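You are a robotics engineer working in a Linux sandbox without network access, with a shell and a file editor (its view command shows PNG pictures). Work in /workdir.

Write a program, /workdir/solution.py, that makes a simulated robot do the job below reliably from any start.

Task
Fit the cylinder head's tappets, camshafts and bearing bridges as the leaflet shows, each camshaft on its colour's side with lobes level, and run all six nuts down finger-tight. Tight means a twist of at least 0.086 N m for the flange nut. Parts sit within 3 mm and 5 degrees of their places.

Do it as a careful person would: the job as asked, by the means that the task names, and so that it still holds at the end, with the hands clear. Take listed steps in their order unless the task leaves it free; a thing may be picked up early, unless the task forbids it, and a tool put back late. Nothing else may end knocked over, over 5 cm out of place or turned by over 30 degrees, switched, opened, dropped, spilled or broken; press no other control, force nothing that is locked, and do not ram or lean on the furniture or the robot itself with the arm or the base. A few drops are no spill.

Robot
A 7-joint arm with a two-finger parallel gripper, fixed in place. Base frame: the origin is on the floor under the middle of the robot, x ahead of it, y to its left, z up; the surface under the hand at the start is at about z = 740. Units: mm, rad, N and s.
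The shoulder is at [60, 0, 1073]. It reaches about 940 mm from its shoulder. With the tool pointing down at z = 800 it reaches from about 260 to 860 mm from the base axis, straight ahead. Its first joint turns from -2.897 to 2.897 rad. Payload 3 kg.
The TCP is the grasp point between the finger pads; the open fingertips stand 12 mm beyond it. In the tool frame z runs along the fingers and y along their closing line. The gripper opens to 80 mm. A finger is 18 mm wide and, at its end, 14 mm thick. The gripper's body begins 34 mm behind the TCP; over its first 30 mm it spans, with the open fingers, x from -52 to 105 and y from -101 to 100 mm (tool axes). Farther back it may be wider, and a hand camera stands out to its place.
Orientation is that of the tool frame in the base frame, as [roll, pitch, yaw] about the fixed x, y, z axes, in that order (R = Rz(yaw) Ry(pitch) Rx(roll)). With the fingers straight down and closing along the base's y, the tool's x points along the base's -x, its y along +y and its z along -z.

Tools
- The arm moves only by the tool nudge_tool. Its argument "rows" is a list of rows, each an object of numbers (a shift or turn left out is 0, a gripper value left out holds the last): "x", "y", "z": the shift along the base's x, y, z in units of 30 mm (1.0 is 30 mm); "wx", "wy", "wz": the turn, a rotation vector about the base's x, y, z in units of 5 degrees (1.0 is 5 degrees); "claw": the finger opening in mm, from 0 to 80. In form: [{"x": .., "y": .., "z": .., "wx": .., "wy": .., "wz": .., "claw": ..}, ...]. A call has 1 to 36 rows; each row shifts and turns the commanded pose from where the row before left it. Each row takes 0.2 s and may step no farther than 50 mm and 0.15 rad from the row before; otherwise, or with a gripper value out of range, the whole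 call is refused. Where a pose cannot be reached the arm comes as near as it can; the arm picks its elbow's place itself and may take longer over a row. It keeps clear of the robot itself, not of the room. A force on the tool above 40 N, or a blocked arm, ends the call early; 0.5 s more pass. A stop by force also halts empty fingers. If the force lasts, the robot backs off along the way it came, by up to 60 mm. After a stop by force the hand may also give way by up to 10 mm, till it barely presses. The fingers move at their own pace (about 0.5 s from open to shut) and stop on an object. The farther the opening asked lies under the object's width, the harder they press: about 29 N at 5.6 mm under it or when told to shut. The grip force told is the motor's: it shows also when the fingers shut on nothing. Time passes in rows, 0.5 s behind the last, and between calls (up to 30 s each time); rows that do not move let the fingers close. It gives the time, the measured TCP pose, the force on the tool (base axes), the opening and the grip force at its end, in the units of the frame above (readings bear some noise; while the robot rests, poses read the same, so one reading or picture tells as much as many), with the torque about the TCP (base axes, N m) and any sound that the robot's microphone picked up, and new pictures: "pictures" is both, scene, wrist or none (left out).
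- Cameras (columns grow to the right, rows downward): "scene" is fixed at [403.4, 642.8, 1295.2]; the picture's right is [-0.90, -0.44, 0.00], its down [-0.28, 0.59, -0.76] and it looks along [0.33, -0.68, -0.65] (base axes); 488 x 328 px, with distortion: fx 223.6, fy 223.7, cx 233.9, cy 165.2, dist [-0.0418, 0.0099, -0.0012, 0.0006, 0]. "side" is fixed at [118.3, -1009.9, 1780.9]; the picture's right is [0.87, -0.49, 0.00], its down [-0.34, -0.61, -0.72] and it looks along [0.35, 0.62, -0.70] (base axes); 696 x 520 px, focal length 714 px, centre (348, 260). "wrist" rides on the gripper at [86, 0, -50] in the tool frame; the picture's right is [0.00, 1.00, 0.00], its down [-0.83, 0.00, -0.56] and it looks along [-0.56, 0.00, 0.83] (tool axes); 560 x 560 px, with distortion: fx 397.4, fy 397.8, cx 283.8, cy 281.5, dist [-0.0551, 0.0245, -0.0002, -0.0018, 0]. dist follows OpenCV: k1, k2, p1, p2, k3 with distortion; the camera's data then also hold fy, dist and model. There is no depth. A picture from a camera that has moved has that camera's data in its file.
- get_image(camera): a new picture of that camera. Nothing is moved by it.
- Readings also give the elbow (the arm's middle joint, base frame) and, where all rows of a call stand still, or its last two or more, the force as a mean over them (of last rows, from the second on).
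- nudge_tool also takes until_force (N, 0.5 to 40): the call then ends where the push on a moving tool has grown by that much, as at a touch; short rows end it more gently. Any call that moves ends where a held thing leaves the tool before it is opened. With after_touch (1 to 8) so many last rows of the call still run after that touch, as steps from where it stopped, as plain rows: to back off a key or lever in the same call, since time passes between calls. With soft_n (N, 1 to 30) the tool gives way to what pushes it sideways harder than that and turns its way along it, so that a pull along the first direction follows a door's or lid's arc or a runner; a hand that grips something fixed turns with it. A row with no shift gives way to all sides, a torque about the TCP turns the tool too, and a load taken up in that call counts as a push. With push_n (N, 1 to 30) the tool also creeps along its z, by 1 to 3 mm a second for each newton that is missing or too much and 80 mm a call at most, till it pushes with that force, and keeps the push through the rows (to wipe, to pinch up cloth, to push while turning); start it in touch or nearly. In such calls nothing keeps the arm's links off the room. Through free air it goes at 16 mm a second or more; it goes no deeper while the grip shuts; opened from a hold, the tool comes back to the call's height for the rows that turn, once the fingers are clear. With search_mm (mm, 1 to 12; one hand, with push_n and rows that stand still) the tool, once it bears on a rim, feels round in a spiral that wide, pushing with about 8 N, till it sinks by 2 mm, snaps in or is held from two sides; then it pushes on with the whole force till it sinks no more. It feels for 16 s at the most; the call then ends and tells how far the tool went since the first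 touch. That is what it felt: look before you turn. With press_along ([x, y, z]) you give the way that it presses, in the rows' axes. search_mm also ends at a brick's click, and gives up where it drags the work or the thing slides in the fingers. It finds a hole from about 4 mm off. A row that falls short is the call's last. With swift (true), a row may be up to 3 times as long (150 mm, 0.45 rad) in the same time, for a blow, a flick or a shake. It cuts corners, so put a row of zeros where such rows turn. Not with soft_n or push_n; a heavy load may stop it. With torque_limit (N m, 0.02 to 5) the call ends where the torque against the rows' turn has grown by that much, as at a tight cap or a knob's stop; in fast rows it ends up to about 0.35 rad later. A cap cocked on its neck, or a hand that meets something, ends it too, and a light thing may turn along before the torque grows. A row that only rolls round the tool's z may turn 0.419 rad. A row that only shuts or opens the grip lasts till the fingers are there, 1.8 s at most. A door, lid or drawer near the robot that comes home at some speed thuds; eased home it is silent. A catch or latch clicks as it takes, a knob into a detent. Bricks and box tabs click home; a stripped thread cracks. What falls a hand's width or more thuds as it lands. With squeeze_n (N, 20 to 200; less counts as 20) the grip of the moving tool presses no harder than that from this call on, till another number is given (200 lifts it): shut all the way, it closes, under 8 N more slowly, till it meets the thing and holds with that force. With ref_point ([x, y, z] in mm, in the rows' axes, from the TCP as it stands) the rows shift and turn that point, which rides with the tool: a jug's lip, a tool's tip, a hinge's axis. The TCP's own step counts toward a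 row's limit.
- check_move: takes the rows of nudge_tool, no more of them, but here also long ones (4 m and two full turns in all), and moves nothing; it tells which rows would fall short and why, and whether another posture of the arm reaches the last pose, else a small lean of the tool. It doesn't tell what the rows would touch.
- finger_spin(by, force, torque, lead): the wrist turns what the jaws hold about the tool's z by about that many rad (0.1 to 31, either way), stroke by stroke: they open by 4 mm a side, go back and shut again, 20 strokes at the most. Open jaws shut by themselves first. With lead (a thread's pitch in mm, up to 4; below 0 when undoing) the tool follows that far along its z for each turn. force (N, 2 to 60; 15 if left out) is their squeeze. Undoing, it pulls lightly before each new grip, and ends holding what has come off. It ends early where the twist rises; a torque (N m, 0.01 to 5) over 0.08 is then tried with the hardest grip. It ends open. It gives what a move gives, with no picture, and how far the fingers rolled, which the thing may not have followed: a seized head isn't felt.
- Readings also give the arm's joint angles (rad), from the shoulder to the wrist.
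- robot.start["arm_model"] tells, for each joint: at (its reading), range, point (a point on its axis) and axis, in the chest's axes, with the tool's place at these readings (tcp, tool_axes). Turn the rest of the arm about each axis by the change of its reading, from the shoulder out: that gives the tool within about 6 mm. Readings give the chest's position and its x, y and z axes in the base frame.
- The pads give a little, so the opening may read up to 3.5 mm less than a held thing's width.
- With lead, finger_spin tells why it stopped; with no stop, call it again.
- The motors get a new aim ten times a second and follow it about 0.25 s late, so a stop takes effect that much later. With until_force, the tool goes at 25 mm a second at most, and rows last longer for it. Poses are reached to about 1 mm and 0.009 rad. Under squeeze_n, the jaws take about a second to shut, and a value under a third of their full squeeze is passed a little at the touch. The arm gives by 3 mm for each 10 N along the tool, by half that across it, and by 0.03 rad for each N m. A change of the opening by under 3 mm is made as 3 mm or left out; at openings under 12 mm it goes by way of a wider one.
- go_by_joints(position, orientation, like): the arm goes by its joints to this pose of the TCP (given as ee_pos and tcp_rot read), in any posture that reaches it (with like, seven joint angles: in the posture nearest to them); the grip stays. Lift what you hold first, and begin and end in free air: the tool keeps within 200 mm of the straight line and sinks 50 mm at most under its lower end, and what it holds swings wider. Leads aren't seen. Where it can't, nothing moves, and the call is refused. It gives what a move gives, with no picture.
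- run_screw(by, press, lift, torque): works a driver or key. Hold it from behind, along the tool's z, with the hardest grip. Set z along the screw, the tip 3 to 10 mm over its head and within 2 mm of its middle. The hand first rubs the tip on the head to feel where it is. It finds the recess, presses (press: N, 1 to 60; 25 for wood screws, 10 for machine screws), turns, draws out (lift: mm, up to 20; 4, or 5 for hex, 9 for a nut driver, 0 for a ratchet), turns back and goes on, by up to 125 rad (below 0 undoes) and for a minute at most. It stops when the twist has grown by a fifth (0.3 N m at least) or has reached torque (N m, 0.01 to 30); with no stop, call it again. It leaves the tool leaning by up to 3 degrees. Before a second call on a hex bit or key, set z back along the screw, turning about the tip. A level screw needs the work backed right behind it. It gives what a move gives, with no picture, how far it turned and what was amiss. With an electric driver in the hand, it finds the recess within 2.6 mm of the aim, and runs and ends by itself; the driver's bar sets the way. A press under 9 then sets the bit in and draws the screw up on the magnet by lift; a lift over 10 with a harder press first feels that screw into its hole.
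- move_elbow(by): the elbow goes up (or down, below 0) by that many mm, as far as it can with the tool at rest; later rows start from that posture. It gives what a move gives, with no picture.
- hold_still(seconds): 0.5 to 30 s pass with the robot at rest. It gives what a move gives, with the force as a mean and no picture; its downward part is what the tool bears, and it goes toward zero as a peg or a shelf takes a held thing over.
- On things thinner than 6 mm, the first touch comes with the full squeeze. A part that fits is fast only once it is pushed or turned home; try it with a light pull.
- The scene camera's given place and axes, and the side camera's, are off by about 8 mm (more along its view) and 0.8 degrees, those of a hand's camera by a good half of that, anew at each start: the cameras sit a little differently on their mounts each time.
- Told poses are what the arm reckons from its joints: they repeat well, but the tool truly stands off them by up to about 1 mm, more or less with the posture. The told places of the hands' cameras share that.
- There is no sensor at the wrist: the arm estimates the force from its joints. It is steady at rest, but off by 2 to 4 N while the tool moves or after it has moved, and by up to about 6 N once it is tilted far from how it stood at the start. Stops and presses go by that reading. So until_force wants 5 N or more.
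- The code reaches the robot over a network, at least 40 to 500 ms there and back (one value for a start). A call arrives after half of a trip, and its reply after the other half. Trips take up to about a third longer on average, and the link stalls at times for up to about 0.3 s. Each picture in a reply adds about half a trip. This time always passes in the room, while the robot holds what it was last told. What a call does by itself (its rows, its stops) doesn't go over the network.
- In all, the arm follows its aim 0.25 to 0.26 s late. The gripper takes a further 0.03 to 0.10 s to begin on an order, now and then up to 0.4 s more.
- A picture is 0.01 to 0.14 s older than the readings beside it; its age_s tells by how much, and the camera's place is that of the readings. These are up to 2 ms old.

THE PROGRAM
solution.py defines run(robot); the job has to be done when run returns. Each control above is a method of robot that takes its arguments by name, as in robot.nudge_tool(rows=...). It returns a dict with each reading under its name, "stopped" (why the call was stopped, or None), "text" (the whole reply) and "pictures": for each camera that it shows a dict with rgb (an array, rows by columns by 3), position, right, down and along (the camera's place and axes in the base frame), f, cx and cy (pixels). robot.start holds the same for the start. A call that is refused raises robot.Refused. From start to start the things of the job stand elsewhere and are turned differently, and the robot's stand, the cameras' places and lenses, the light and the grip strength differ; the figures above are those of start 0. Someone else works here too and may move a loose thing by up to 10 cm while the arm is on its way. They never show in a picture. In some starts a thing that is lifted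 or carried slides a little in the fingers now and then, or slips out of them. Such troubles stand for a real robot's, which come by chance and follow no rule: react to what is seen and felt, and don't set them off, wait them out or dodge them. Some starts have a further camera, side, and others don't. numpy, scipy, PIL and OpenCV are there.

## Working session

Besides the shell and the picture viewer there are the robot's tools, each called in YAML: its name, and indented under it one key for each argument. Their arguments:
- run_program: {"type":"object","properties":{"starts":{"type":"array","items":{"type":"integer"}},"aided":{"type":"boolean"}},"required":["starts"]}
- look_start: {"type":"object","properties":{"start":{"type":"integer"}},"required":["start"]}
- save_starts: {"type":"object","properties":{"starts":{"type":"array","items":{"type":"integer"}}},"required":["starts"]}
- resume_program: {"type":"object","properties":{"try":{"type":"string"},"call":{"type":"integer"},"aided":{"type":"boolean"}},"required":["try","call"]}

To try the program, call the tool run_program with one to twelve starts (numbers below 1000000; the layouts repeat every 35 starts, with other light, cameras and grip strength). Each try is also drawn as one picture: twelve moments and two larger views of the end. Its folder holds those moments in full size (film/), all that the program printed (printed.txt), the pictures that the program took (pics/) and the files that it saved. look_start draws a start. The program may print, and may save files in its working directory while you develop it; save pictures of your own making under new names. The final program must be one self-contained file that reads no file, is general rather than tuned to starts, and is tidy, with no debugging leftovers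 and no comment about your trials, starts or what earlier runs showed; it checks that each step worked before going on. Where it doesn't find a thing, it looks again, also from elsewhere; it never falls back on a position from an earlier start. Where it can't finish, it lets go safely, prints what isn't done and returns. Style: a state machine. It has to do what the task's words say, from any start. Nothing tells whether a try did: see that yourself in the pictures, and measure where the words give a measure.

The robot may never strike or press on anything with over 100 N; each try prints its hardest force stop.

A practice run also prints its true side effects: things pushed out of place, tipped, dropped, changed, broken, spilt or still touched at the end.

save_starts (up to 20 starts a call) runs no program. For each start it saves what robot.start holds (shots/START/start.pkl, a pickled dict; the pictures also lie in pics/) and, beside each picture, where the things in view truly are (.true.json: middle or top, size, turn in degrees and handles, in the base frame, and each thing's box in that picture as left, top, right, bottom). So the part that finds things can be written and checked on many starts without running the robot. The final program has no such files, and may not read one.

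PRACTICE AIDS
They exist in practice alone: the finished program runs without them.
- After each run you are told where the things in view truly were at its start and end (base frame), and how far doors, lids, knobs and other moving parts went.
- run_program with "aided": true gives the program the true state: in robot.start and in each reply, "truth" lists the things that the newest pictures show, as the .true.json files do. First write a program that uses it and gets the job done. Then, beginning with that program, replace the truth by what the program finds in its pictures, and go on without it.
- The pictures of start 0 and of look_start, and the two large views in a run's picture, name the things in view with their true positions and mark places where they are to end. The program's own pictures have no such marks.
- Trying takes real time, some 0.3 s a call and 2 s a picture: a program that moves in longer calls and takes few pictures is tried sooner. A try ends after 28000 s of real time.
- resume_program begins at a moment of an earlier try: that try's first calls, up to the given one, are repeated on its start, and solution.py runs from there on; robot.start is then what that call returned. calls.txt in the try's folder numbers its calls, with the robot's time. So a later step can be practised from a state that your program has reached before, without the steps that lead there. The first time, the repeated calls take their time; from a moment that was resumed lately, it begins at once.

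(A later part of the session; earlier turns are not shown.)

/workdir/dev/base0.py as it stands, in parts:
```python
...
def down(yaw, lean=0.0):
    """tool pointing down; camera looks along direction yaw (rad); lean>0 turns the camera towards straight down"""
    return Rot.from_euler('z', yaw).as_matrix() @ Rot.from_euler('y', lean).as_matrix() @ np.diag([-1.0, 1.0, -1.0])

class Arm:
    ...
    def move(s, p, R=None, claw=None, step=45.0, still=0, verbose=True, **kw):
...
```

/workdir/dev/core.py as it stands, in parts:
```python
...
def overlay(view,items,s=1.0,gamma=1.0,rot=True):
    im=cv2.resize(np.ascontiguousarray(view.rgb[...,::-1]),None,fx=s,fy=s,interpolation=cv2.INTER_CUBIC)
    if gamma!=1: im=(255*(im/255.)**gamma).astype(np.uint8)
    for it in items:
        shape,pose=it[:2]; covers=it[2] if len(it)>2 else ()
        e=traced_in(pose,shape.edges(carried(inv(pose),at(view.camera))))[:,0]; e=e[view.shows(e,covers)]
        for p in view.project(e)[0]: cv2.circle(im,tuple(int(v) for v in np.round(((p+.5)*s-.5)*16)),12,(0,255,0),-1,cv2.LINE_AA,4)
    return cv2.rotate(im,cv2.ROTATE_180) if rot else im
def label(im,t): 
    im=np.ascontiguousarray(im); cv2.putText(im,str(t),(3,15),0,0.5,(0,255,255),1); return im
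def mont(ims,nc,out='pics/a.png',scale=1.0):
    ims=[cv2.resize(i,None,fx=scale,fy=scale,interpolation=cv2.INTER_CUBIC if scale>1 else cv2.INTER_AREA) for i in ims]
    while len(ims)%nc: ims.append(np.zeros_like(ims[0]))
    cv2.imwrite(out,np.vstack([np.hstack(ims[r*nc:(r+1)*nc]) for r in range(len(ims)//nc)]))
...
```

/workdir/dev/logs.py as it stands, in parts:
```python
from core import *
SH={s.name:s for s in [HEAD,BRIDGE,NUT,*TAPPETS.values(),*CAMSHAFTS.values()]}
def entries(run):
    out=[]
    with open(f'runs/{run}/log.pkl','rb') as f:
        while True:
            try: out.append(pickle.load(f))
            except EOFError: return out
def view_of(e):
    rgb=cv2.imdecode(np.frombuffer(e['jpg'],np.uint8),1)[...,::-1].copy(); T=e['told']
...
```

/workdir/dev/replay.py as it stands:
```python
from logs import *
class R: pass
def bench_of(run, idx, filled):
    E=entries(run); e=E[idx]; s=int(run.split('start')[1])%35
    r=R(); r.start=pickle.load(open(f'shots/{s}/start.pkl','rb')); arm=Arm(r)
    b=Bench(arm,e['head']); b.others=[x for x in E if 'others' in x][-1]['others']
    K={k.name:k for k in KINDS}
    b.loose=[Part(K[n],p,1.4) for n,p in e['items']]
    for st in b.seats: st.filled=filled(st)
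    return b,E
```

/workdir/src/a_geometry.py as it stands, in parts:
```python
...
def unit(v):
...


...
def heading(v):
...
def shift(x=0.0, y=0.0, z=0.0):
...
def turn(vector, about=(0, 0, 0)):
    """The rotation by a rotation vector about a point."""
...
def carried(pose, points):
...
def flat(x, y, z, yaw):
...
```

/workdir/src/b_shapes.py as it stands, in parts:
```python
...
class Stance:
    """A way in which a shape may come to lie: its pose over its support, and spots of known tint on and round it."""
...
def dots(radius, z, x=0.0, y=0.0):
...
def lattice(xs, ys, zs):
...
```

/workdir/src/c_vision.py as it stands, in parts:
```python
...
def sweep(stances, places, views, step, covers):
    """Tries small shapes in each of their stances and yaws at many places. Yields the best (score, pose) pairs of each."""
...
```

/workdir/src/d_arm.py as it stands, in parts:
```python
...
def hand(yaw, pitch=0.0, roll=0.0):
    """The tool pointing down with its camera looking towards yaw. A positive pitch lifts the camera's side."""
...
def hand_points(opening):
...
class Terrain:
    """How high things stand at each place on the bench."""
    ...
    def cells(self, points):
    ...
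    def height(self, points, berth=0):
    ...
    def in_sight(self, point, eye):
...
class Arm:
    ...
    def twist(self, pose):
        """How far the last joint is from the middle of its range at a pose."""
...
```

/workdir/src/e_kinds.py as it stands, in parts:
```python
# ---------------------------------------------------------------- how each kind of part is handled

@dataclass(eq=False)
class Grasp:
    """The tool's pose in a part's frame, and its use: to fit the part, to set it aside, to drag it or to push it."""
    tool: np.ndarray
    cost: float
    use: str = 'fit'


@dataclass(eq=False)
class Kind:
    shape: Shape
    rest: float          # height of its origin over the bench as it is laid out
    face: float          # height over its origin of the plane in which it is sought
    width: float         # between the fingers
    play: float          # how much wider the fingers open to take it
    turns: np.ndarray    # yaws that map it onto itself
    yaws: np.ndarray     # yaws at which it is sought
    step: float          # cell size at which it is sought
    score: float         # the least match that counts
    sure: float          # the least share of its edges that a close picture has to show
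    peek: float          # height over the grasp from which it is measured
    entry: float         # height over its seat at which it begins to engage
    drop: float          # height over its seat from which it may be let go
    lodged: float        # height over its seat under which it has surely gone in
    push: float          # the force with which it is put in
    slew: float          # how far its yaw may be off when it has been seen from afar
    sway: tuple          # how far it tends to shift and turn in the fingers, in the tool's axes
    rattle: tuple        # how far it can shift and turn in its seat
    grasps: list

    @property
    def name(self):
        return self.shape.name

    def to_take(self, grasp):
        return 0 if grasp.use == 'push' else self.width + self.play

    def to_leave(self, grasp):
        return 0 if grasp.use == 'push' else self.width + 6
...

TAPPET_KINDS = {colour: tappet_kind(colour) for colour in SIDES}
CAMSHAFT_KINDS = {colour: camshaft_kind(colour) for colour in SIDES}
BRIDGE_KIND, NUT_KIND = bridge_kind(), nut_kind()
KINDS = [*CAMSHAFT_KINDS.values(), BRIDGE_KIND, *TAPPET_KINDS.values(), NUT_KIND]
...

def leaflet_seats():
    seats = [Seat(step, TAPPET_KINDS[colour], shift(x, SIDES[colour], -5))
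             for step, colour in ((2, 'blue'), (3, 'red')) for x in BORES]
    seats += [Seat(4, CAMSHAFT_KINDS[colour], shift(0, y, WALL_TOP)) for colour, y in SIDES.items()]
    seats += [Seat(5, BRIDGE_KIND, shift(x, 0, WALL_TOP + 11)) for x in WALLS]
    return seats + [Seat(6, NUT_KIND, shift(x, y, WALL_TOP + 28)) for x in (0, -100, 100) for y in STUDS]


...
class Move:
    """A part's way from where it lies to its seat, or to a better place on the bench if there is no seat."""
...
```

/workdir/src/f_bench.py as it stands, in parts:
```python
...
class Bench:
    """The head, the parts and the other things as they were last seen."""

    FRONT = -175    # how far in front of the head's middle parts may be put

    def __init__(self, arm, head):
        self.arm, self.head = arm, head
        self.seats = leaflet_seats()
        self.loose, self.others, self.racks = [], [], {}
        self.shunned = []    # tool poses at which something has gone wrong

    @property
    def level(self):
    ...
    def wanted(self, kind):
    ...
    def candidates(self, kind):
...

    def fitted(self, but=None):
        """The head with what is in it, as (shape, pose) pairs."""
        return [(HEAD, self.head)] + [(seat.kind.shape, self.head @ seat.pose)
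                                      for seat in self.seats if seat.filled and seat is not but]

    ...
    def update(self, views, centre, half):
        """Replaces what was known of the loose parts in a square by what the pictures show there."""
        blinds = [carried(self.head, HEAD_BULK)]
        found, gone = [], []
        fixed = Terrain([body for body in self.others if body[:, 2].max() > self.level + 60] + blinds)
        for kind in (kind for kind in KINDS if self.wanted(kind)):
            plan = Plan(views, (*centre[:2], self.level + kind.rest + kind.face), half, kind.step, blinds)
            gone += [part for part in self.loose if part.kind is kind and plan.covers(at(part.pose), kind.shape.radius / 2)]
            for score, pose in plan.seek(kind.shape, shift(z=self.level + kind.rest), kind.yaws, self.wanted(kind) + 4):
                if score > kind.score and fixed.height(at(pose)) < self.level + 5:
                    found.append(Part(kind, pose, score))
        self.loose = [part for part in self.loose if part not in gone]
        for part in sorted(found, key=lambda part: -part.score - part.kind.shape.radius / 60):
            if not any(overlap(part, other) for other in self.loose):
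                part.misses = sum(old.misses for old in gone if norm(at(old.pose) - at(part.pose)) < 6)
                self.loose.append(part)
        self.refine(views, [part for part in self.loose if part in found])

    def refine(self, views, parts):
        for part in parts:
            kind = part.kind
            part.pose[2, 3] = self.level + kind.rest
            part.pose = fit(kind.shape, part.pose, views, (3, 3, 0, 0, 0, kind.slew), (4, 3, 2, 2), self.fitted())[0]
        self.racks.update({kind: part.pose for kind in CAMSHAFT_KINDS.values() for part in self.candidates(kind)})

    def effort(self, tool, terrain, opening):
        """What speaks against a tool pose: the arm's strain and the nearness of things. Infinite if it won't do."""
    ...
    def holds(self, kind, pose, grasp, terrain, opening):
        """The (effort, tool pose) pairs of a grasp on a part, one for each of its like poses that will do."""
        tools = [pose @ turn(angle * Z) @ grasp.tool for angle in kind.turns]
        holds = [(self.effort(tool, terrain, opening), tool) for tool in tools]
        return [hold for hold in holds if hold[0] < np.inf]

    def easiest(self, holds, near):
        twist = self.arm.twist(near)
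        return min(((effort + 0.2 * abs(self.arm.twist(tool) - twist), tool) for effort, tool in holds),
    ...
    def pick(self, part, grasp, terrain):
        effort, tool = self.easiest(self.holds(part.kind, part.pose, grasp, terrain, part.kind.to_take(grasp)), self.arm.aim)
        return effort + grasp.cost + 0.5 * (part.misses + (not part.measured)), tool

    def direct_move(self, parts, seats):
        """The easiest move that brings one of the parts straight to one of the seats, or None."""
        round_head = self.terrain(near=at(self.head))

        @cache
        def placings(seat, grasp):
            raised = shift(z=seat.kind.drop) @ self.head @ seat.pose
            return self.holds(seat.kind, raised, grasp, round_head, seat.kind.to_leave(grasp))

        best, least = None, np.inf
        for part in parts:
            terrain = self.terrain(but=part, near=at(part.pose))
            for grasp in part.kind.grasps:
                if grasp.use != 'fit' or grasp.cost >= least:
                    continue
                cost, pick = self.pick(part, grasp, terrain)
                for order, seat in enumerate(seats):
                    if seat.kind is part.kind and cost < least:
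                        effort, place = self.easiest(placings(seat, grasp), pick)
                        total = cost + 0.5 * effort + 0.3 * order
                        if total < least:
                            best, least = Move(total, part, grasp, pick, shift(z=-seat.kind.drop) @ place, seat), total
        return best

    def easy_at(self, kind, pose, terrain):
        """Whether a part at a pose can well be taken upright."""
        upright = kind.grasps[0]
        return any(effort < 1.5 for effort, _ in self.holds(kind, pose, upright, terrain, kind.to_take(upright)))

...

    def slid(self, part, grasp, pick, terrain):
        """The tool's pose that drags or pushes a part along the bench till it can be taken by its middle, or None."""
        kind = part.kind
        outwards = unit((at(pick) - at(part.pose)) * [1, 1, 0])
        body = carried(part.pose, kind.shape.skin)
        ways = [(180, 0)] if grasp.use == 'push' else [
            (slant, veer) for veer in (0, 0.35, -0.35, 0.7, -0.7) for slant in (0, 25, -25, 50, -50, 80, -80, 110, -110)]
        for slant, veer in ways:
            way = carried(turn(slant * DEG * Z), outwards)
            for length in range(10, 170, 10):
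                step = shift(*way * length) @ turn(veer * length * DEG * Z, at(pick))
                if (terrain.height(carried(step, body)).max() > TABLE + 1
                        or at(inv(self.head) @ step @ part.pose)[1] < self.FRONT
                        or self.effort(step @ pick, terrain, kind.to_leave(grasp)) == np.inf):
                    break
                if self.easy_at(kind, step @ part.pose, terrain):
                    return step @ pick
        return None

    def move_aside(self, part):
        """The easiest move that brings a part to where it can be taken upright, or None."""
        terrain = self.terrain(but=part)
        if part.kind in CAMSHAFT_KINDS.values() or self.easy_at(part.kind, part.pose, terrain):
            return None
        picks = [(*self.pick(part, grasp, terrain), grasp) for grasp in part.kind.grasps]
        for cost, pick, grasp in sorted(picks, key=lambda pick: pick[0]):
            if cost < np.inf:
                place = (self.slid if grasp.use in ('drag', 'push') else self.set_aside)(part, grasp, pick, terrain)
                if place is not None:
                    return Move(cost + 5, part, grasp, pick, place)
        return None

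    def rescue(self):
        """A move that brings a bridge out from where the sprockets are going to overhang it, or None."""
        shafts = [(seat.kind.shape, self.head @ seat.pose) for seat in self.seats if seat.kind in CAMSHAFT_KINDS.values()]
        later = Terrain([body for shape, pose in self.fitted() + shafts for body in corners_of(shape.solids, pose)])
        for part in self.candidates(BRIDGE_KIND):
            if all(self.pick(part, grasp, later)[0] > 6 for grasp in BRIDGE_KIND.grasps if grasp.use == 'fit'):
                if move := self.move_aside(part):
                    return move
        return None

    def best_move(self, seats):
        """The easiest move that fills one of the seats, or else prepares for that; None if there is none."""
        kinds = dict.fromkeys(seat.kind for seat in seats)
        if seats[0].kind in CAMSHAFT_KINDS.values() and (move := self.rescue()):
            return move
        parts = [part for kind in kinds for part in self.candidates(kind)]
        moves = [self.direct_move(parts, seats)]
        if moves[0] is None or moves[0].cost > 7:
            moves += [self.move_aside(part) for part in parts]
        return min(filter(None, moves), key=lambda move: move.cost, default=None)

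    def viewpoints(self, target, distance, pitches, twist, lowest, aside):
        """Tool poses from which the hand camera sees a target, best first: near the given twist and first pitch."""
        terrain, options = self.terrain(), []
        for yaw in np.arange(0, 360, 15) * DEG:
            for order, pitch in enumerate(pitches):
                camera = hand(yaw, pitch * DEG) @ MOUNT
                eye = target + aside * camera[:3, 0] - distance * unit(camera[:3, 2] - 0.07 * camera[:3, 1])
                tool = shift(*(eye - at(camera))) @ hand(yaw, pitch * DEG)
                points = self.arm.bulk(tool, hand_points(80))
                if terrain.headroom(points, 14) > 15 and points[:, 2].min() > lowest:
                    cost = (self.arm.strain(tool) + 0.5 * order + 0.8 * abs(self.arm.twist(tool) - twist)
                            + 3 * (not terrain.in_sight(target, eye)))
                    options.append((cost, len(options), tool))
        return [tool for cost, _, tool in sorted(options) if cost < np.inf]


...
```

```bash
cd /workdir && mkdir -p old && cp -r src old/src_010 && python3 - <<'E'
old=open('src/e_kinds.py').read()
tail=old[old.index("TAPPET_KINDS = {"):]
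tail=tail.replace('''@dataclass(eq=False)
class Part:
    """A loose part where it was last seen."""
    kind: Kind
    pose: np.ndarray
    score: float = 0.0
    misses: int = 0
    measured: bool = False


''','').replace('''def leaflet_seats():''','''@dataclass(eq=False)
class Part:
    """A loose part where it was last seen."""
    kind: Kind
    pose: np.ndarray
    score: float = 0.0       # how well it matched when it was sought
    quality: float = 0.0     # the share of its edges that were then found
    misses: float = 0
    measured: bool = False   # whether it has been seen from close by
    fallen: bool = False     # whether it may lie in any way
    seat: Seat = None        # the seat that it is partly in


def leaflet_seats():''')
open('src/e_kinds.py','w').write('''# ---------------------------------------------------------------- how each kind of part is handled

@dataclass(eq=False)
class Grasp:
    """The tool's pose in a part's frame, and its use: to fit the part, to set it aside, to drag it or to push it."""
    tool: np.ndarray
    cost: float
    use: str = 'fit'
    rest: np.ndarray = None    # the pose over the bench in which it puts the part down, if that isn't as laid out
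    tilt: float = 0.0          # how many degrees from upright the part then comes to lie
    slack: float = 0.0         # how much wider or narrower than usual the part may be between the fingers


@dataclass(eq=False)
class Kind:
    shape: Shape
    rest: float          # height of its origin over the bench as it is laid out
    face: float          # height over its origin of the plane in which it is sought
    width: float         # between the fingers
    play: float          # how much wider the fingers open to take it
    turns: np.ndarray    # yaws that map it onto itself
    yaws: np.ndarray     # yaws at which it is sought
    step: float          # cell size at which it is sought
    score: float         # the least match that counts
    sure: float          # the least share of its edges that a close picture has to show
    peek: float          # height over the grasp from which it is measured
    entry: float         # height over its seat at which it begins to engage
    drop: float          # height over its seat from which it may be let go
    lodged: float        # height over its seat under which it has surely gone in
    push: float          # the force with which it is put in
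    slew: float          # how far its yaw may be off when it has been seen from afar
    sway: tuple          # how far it tends to shift and turn in the fingers, in the tool's axes
    rattle: tuple        # how far it can shift and turn in its seat
    grasps: list
    rescues: list        # further grasps, for a part that has fallen
    stances: list        # how it may lie when it has fallen; for a long part, how each of two marks on it may
    marks: np.ndarray = None    # where these marks are
    rolls: tuple = (0,)         # by how many degrees a long part may have rolled about them

    @property
    def name(self):
        return self.shape.name

    def to_take(self, grasp):
        return 0 if grasp.use == 'push' else self.width + self.play + grasp.slack

    def to_leave(self, grasp):
        return 0 if grasp.use == 'push' else self.width + 6 + grasp.slack

    def through(self, first, second):
        """The poses of a long part whose marks are at two points."""
        way, middle = unit(second - first), (first + second) / 2
        level = flat(*middle, heading(way) - heading(self.marks[1] - self.marks[0])) @ shift(*-self.marks.mean(0))
        sloped = turn(np.arcsin(way[2]) * unit(np.cross(way, Z)), middle) @ level
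        return [turn(roll * DEG * way, middle) @ sloped for roll in self.rolls]


def lean_cost(degrees):
    return abs(degrees) / 12 + (degrees / 25) ** 2


def tipped(height, degrees):
    return shift(z=height) @ turn(degrees * DEG * Y)


def turning_grasps(shape, lying, upside_down, back, ahead, slack):
    """Grasps on a round part that lies on its side or upside down.

    Those that lean far enough put it down a quarter turn nearer to upright, leaning the other way. The others
    only move it. The TCP stays `back` from the part's middle, and is `ahead` of it towards the top of a lying part.
    """
    def lowest(tool):
        return carried(tool, hand_points(40))[:, 2].min() - 1.5

    def hold(stance, yaw, pitch, x=0):
        tool = shift(x, 0, stance[2, 3]) @ hand(yaw * DEG, pitch * DEG) @ shift(z=-back)
        return inv(stance) @ shift(z=max(0, -lowest(tool))) @ tool

    grasps = []
    for stance, tilt, x in ((lying, 90, ahead), (upside_down, 180, 0)):
        for yaw, pitch, after in ((0, 46, -31), (0, 50, -27), (180, -28, 49), (180, -32, 45)):
            tool, leaning = hold(stance, yaw, pitch, x), hand(yaw * DEG, after * DEG)
            pose = leaning @ inv(tool)
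            floor = min(lowest(leaning), carried(pose, shape.corners)[:, 2].min())
            grasps.append(Grasp(tool, (tilt - 90) / 8, 'aside', shift(*-at(pose)[:2], -floor) @ pose, tilt - 90, slack))
        for yaw, pitch in product(range(0, 360, 30) if stance is lying else [0], (0, 15, -15, 30, -30, 44)):
            cost = tilt / 8 + (yaw % 180 > 0) + (yaw % 90 > 0)
            grasps.append(Grasp(hold(stance, yaw, pitch), cost, 'aside', stance, tilt, slack))
    return grasps


def tappet_kind(colour):
    shape, radius = TAPPETS[colour], BUCKET[colour]
    grasps = [Grasp(shift(z=13) @ hand(0, pitch * DEG), lean_cost(pitch))
              for pitch in (0, 10, -10, 19, -19, 27, -27, 35, -35, 45)]
    crest = [2 * radius]
    side = {'dark': lattice([0], (-5, -2, 2, 5), crest), 'grey': lattice((-9, -5, 5, 9), (-5, 0, 5), crest),
            'light': lattice((-6, 6), (-5, 0, 5), crest)}
    stances = [Stance(shape, tipped(13, 0), range(1), {colour: dots(3.5, 26)}),
               Stance(shape, tipped(13, 180), range(1), {'grey': dots(radius - 5, 26), 'light': dots(6, 26)})]
    stances += [Stance(shape, tipped(radius, tilt), range(0, 180, 15), side) for tilt in (90, -90)]
    return Kind(shape, rest=13, face=13, width=2 * radius, play=12, turns=np.arange(0, 360, 15) * DEG,
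                yaws=np.zeros(1), step=1.5, score=1.05, sure=0.4, peek=45, entry=18, drop=9, lodged=13, push=8, slew=0,
                sway=(2, 0.3, 1.5, 0.01, 0.05, 0), rattle=(0.5, 0.5, 3, 0.02, 0.02, 0), grasps=grasps, stances=stances,
                rescues=turning_grasps(shape, tipped(radius, 90), tipped(13, 180), back=7, ahead=0, slack=5))


def camshaft_kind(colour):
    def hold(roll, back):
        return shift(-48.6) @ turn(-roll * DEG * X) @ shift(z=back) @ hand(np.pi)

    grasps = [Grasp(hold(roll, 2), lean_cost(roll)) for roll in (0, 6, -6, 12, -12, 18, -18)]
    rescues = []
    for roll in range(-70, 245, 7):    # the long way round where the short one would stand it on a lobe's nose
        after = roll - np.clip(roll, -24, 24)
        rest = tipped(20.5, 3.8) @ turn(after * DEG * X)
        rescues.append(Grasp(hold(roll, 4), 1 + abs(after) / 3, 'aside', rest, abs(after)))
    spots = {colour: lattice((-5, 0, 5), (-4, 4), [20]), 'grey': lattice((-4, 4), (-13, 13), [20])}
    return Kind(CAMSHAFTS[colour], rest=41.7, face=2, width=22, play=16, turns=np.zeros(1),
                yaws=np.arange(0, 360, 4) * DEG, step=2, score=0.55, sure=0.35, peek=75, entry=16, drop=0, lodged=2.5,
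                push=10, slew=0.02, sway=(2, 0.3, 1.5, 0.15, 0.05, 0.01), rattle=(2, 0.5, 1.5, 0.08, 0.01, 0.003),
                grasps=grasps, rescues=rescues, stances=[Stance(BAND, shift(z=11), range(0, 180, 30), spots)],
                marks=lattice((-50, 50), [0], [0]), rolls=tuple(range(0, 360, 30)))


def bridge_kind():
    grasps = [Grasp(shift(0, y, 7) @ hand(np.pi / 2, pitch * DEG), lean_cost(pitch) + abs(y) / 15,
                    'fit' if abs(y) < 35 else 'drag')
              for y in (0, -15, 15, -30, -50, -62, -72) for pitch in (0, 12, -12, 22, -22, 32, -32, 44)]
    grasps += [Grasp(shift(0, -100, 6) @ hand(yaw, pitch * DEG), lean_cost(pitch) + 6, 'push')
               for yaw in (0, np.pi) for pitch in (0, -22, -30)]
    top = lattice((-5, 5), (8, 13), [22])
    return Kind(BRIDGE, rest=11, face=11, width=18, play=14, turns=np.array([0, np.pi]),
                yaws=np.arange(0, 180, 3) * DEG, step=2, score=1.1, sure=0.45, peek=50, entry=31.5, drop=0, lodged=12,
                push=8, slew=0.03, sway=(2, 0.3, 1.5, 0.005, 0.006, 0.01), rattle=(0.7, 0.7, 2, 0.01, 0.01, 0.005),
                grasps=grasps, rescues=[], marks=lattice([0], STUDS, [11]),
                stances=[Stance(EYE, shift(z=22), range(0, 360, 24), {'grey': top, 'light': top})])


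def nut_kind():
    grasps = [Grasp(shift(z=8.5) @ hand(skew * DEG, pitch * DEG) @ shift(z=-0.06 * abs(pitch)),
                    lean_cost(pitch) + abs(skew) / 15, 'aside' if pitch or skew else 'fit')
              for skew in (0, 10, -10, 20, -20, 30) for pitch in (0, 12, -12, 22, -22, 31, -31, 44)]
    lying, spots = tipped(7.4, 99) @ turn(30 * DEG * Z), {'dark': dots(5, 7), 'light': dots(15, 3)}
    stances = [Stance(NUT, tipped(6, 0), range(0, 60, 20), spots), Stance(NUT, tipped(6, 180), range(0, 60, 30), spots),
               Stance(NUT, lying, range(0, 360, 20), spots)]
    return Kind(NUT, rest=6, face=4, width=13, play=12, turns=np.arange(0, 360, 60) * DEG,
                yaws=np.arange(0, 60, 12) * DEG, step=1.2, score=1.0, sure=0.35, peek=40, entry=9.5, drop=5, lodged=8.8,
                push=6, slew=0.3, sway=(1, 0.3, 1, 0.005, 0.03, 0.01), rattle=(0.5, 0.5, 3, 0, 0, 0.3), grasps=grasps,
                stances=stances, rescues=turning_grasps(NUT, lying, tipped(6, 180), back=0, ahead=5.5, slack=3))


'''+tail)

p='src/f_bench.py'; s=open(p).read()
s=s.replace('''    FRONT = -175    # how far in front of the head's middle parts may be put
''','''    FRONT = -175    # how far in front of the head's middle parts may be put
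''')
s=s.replace('''    def fitted(self, but=None):''','''    def lacks(self, kind):
        return len(self.candidates(kind)) < self.wanted(kind)

    def fitted(self, but=None):''')
s=s.replace('''            gone += [part for part in self.loose if part.kind is kind and plan.covers(at(part.pose), kind.shape.radius / 2)]
''','''            gone += [part for part in self.loose if part.kind is kind and not part.fallen
                     and plan.covers(at(part.pose), kind.shape.radius / 2)]
''')
s=s.replace('''        self.racks.update({kind: part.pose for kind in CAMSHAFT_KINDS.values() for part in self.candidates(kind)})

''','''
    def places(self, kind, centre, half, step):
        """The points in a square on which a fallen part, or a mark of a long one, may rest."""
        grid = np.mgrid[-half:half:step, -half:half:step, 0:1].reshape(3, -1).T + centre
        x, y, _ = carried(inv(self.head), grid).T
        terrain = self.terrain()
        grid = grid[(np.abs(x) < 600) & (np.abs(y) < 320) & (Terrain(self.others + [grid]).height(grid) < self.level + 60)]
        if kind.marks is None:
            layers = [(grid, terrain.height(grid, berth)) for berth in (0, 8)]
        else:
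            low, high = terrain.height(grid) - 5, terrain.height(grid, 100) + 20
            layers = [(grid[(low < z) & (z < high)], z) for z in np.arange(TABLE, TABLE + 190, 7)]
        places = np.unique(np.concatenate([np.c_[cells[:, :2], z + 0 * cells[:, 2]] for cells, z in layers]), axis=0)
        for part in self.loose:
            if part.kind.marks is None:
                places = places[norm(places - at(part.pose), axis=1) > part.kind.shape.radius]
        return places

    def strays(self, kind, views, centre, half, fine=False):
        """Seeks a part that isn't where it is thought to be, and may lie in any way. Returns the likeliest few."""
        step = kind.step * (0.6 if fine and kind.marks is None else 1)
        covers = self.fitted()
        found = sorted(sweep(kind.stances, self.places(kind, centre, half, 1.4 * step), views, step, covers), key=lambda f: -f[0])
        if kind.marks is not None:
            found = paired(kind, found)
        found += [(1, shift(z=height) @ self.head @ seat.pose) for seat in self.seats for height in (0, 7)
                  if seat.kind is kind and not seat.filled and norm((at(self.head @ seat.pose) - centre)[:2]) < half]
        parts = []
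        for score, pose in found:
            freedom = (2, 2, 2, 0.1, 0.1, 0.1) if kind.marks is None else (3, 3, 3, 0.2, 0.03, 0.03)
            pose, quality = fit(kind.shape, pose, views, freedom, (6, 4, 3, 2, 2), covers)
            parts.append(Part(kind, pose, 2 * quality + score, quality, fallen=True))
        known = [part.pose for part in self.loose if part.kind is kind]
        known += [pose for shape, pose in covers if shape is kind.shape]
        distinct = []
        for part in sorted(parts, key=lambda part: -part.score):
            if all(norm(at(part.pose) - at(pose)) > 12 for pose in known):
                known.append(part.pose)
                distinct.append(part)
        return distinct[:4]

    def adopt(self, part):
        """Takes note of a part that has been measured: either it has gone home in a seat, or it is loose."""
        kind = part.kind
        for seat in self.seats:
            off = inv(self.head @ seat.pose) @ part.pose
            if seat.kind is kind and not seat.filled and norm(at(off)[:2]) < 3 and off[2, 2] > np.cos(10 * DEG):
                part.seat = seat
                seat.filled = kind is not NUT_KIND and is_home(off)
        if not (part.seat and part.seat.filled):
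            self.loose.append(part)

''')
s=s.replace('''        tools = [pose @ turn(angle * Z) @ grasp.tool for angle in kind.turns]
        holds = [(self.effort(tool, terrain, opening), tool) for tool in tools]
        return [hold for hold in holds if hold[0] < np.inf]
''','''        tools = [pose @ turn(angle * Z) @ grasp.tool for angle in kind.turns]
        level = min(abs(tool[2, 1]) for tool in tools) + 0.15
        holds = [(self.effort(tool, terrain, opening), tool) for tool in tools
                 if tool[2, 2] < -np.cos(56 * DEG) and abs(tool[2, 1]) < level]
        return [hold for hold in holds if hold[0] < np.inf]
''')
s=s.replace('''        return effort + grasp.cost + 0.5 * (part.misses + (not part.measured)), tool
''','''        if part.fallen and tool is not None:
            effort += 0.3 * lean_cost(np.arccos(min(1, -tool[2, 2])) / DEG)
        return effort + grasp.cost + 0.5 * (part.misses + (not part.measured)), tool
''')
s=s.replace("if seat.kind is part.kind and cost < least:","if seat.kind is part.kind and part.seat in (None, seat) and cost < least:")
a=s.index("    def easy_at("); b=s.index("    def slid(")
s=s[:a]+'''    def easy_at(self, kind, pose, terrain, tilt=0):
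        """Whether a part at a pose can well be taken upright or, if it is tilted, be turned nearer to upright."""
        grasps = [grasp for grasp in kind.grasps + kind.rescues if grasp.tilt <= max(0, tilt - 30)] if tilt else kind.grasps[:1]
        return any(effort < 1.5 for grasp in grasps for effort, _ in self.holds(kind, pose, grasp, terrain, kind.to_take(grasp)))

    def clear(self, body, terrain, berth):
        """Whether a part's points are over a free stretch of the bench."""
        return terrain.height(body, berth).max() < TABLE + 1 and carried(inv(self.head), body)[:, 1].min() > self.FRONT - 45

    def set_aside(self, part, grasp, pick, terrain):
        """The tool's pose that puts a part down at the nearest clear and easy place, or None."""
        kind = part.kind
        rest = shift(z=kind.rest) if grasp.rest is None else grasp.rest
        spots = carried(self.head, lattice(range(-385, 386, 35), range(self.FRONT + 35, 106, 35), [-100]))
        for spot in spots[np.argsort(norm(spots - at(part.pose), axis=1))]:
            poses = [flat(*spot, yaw * DEG) @ rest for yaw in range(0, 360, 30)]
            for pose in sorted(poses, key=lambda pose: abs(self.arm.twist(pose @ grasp.tool) - self.arm.twist(pick))):
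                if (self.clear(carried(pose, kind.shape.skin), terrain, 30 if part.fallen else 14)
                        and self.effort(pose @ grasp.tool, terrain, kind.to_leave(grasp)) < 1.5
                        and self.easy_at(kind, pose, terrain, grasp.tilt)):
                    return pose @ grasp.tool
        return None

'''+s[b:]
a=s.index("    def move_aside("); b=s.index("    def rescue(")
s=s[:a]+'''    def move_aside(self, part):
        """The easiest move that brings a part to where it can be taken upright, or nearer to that; else None."""
        kind, terrain = part.kind, self.terrain(but=part)
        if not part.fallen and (kind in CAMSHAFT_KINDS.values() or self.easy_at(kind, part.pose, terrain)):
            return None
        grasps = kind.rescues if kind in CAMSHAFT_KINDS.values() else kind.grasps + kind.rescues * part.fallen
        picks = sorted(((*self.pick(part, grasp, terrain), grasp) for grasp in grasps), key=lambda pick: pick[0])
        for cost, pick, grasp in picks[:12]:
            if cost < np.inf:
                place = (self.slid if grasp.use in ('drag', 'push') else self.set_aside)(part, grasp, pick, terrain)
                if place is not None:
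                    return Move(cost + 5, part, grasp, pick, place)
        return None

'''+s[b:]
a=s.index("    def best_move("); b=s.index("    def viewpoints(")
s=s[:a]+'''    def move_for(self, parts, seats):
        moves = [self.direct_move(parts, seats)]
        if moves[0] is None or moves[0].cost > 7:
            moves += [self.move_aside(part) for part in parts if part.seat is None]
        return min(filter(None, moves), key=lambda move: move.cost, default=None)

    def best_move(self, seats):
        """The easiest move that fills one of the seats, or else prepares for that; None if there is none."""
        parts = [part for kind in dict.fromkeys(seat.kind for seat in seats) for part in self.candidates(kind)]
        return (self.move_for([part for part in parts if part.fallen], seats)
                or (self.rescue() if seats[0].kind in CAMSHAFT_KINDS.values() else None)
                or self.move_for([part for part in parts if not part.fallen], seats))

'''+s[b:]
s=s.replace('''            for order, pitch in enumerate(pitches):
                camera = hand(yaw, pitch * DEG) @ MOUNT
                eye = target + aside * camera[:3, 0] - distance * unit(camera[:3, 2] - 0.07 * camera[:3, 1])
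''','''            for (order, pitch), farther in product(enumerate(pitches), (0, 70, 140) if distance < 250 else (0,)):
                camera = hand(yaw, pitch * DEG) @ MOUNT
                eye = target + aside * camera[:3, 0] - (distance + farther) * unit(camera[:3, 2] - 0.07 * camera[:3, 1])
''').replace("+ 3 * (not terrain.in_sight(target, eye)))","+ farther / 200 + 3 * (not terrain.in_sight(target, eye)))")
s+='''

def paired(kind, marks):
    """The (score, pose) pairs of a long part that go with the best pairs among the (score, pose) pairs of its marks."""
    span, pairs = norm(kind.marks[1] - kind.marks[0]), []
    for (one, first), (other, second) in product(marks, marks):
        way = at(second) - at(first)
        along = unit(way * [1, 1, 0])
        if abs(norm(way) - span) < 9 and min(abs(along @ first[:3, 1]), abs(along @ second[:3, 1])) > 0.9:
            pairs.append(((one + other) / 2, at(first), at(second)))
    best = []
    for score, *ends in sorted(pairs, key=lambda pair: -pair[0]):
        if len(best) < 12 and all(norm(np.subtract(ends, others)) > 15 for _, *others in best):
            best.append((score, *ends))
    return [(score, pose) for score, *ends in best for pose in kind.through(*ends)]


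def is_home(off):
    """Whether a part that is off its seat by a pose counts as being in it."""
    return norm(at(off)) < 2.4 and off[2, 2] > np.cos(3.5 * DEG)
'''
open(p,'w').write(s)
E
cat > dev/t_sw.py <<'E'
from replay import *
def kind_of(n): return TAPPET_KINDS['blue' if 'wide' in n else 'red'] if 'tappet' in n else CAMSHAFT_KINDS[n.split()[0]] if 'cam' in n else BRIDGE_KIND if 'bridge' in n else NUT_KIND
if __name__=='__main__':
  ims=[]
  for run in sys.argv[2:]:
    b,E=bench_of(run,10,lambda s:False); loose=b.loose
    b.racks={p.kind:p.pose for p in loose if 'cam' in p.kind.name}
    for i,e in enumerate(E[:-1]):
        if e['tag']=='drop' and E[i+1]['tag']=='drop' and sys.argv[1] in e['kind']:
            kind={k.name:k for k in KINDS}[e['kind']]; views=[view_of(e),view_of(E[i+1])]; t0=time.time()
            truth={tuple(t['centre']):t for t in e['truth']+E[i+1]['truth']}
            b.loose=[p for p in loose if any(norm(at(p.pose@shift(-12*('cam' in p.kind.name)))-c)<6 for c in truth)]
            found=b.strays(kind,views,e['spot'],220); out=[]
            for p in found:
                c=at(p.pose@shift(-12*('cam' in kind.name))); t=min([t for t in truth.values() if kind_of(t['name']) is kind],key=lambda t:norm(c-t['centre']),default=None)
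                out.append(f"q{p.quality:.2f} s{p.score:.2f}"+(f" d{norm(c-t['centre']):.0f} t{np.arccos(p.pose[2,2])/DEG:.0f}/{t['tilt']}" if t and norm(c-t['centre'])<25 else ' -'))
            print(run[-1],i,kind.name[:3],f'{time.time()-t0:.0f}s',' | '.join(out),flush=True)
            ims.append(label(cv2.resize(overlay(views[0],[(kind.shape,p.pose) for p in found[:1]]),None,fx=0.6,fy=0.6,interpolation=cv2.INTER_AREA),f'{run} {i}'))
  mont(ims,4,f'pics/sw{sys.argv[2][-1]}.png')
E
(python3 dev/t_sw.py cam 011_start1 011_start3 > /tmp/a.txt 2>&1 &  python3 dev/t_sw.py cam 011_start2 011_start5 > /tmp/b.txt 2>&1; wait); cat /tmp/a.txt /tmp/b.txt
```

```text
1 36 blu 22s q0.17 s1.34 - | q0.14 s1.12 -
1 40 red 20s q0.16 s1.22 d20 t55/22 | q0.08 s1.15 - | q0.13 s0.73 -
Traceback (most recent call last):
  File "/workdir/dev/t_sw.py", line 13, in <module>
    found=b.strays(kind,views,e['spot'],220); out=[]
  File "/workdir/dev/../src/f_bench.py", line 91, in strays
    found = sorted(sweep(kind.stances, self.places(kind, centre, half, 1.4 * step), views, step, covers), key=lambda f: -f[0])
                                       ~~~~~~~~~~~^^^^^^^^^^^^^^^^^^^^^^^^^^^^^^^^
  File "/workdir/dev/../src/f_bench.py", line 75, in places
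    grid = grid[(np.abs(x) < 600) & (np.abs(y) < 320) & (Terrain(self.others + [grid]).height(grid) < self.level + 60)]
                                                         ~~~~~~~^^^^^^^^^^^^^^^^^^^^^^
  File "/workdir/dev/../src/d_arm.py", line 46, in __init__
    cv2.fillConvexPoly(self.heights, outline, float(top))
    ~~~~~~~~~~~~~~~~~~^^^^^^^^^^^^^^^^^^^^^^^^^^^^^^^^^^^
cv2.error: OpenCV(4.12.0) /io/opencv/modules/imgproc/src/drawing.cpp:2404: error: (-215:Assertion failed) points.checkVector(2, CV_32S) >= 0 in function 'fillConvexPoly'

2 46 blu 26s q0.76 s2.71 d2 t27/26 | q0.20 s1.45 - | q0.22 s1.45 -
2 50 red 20s q0.32 s1.64 - | q0.22 s1.44 -
Traceback (most recent call last):
  File "/workdir/dev/t_sw.py", line 13, in <module>
    found=b.strays(kind,views,e['spot'],220); out=[]
  File "/workdir/dev/../src/f_bench.py", line 91, in strays
    found = sorted(sweep(kind.stances, self.places(kind, centre, half, 1.4 * step), views, step, covers), key=lambda f: -f[0])
                                       ~~~~~~~~~~~^^^^^^^^^^^^^^^^^^^^^^^^^^^^^^^^
  File "/workdir/dev/../src/f_bench.py", line 75, in places
    grid = grid[(np.abs(x) < 600) & (np.abs(y) < 320) & (Terrain(self.others + [grid]).height(grid) < self.level + 60)]
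                                                         ~~~~~~~^^^^^^^^^^^^^^^^^^^^^^
  File "/workdir/dev/../src/d_arm.py", line 46, in __init__
    cv2.fillConvexPoly(self.heights, outline, float(top))
    ~~~~~~~~~~~~~~~~~~^^^^^^^^^^^^^^^^^^^^^^^^^^^^^^^^^^^
cv2.error: OpenCV(4.12.0) /io/opencv/modules/imgproc/src/drawing.cpp:2404: error: (-215:Assertion failed) points.checkVector(2, CV_32S) >= 0 in function 'fillConvexPoly'
```

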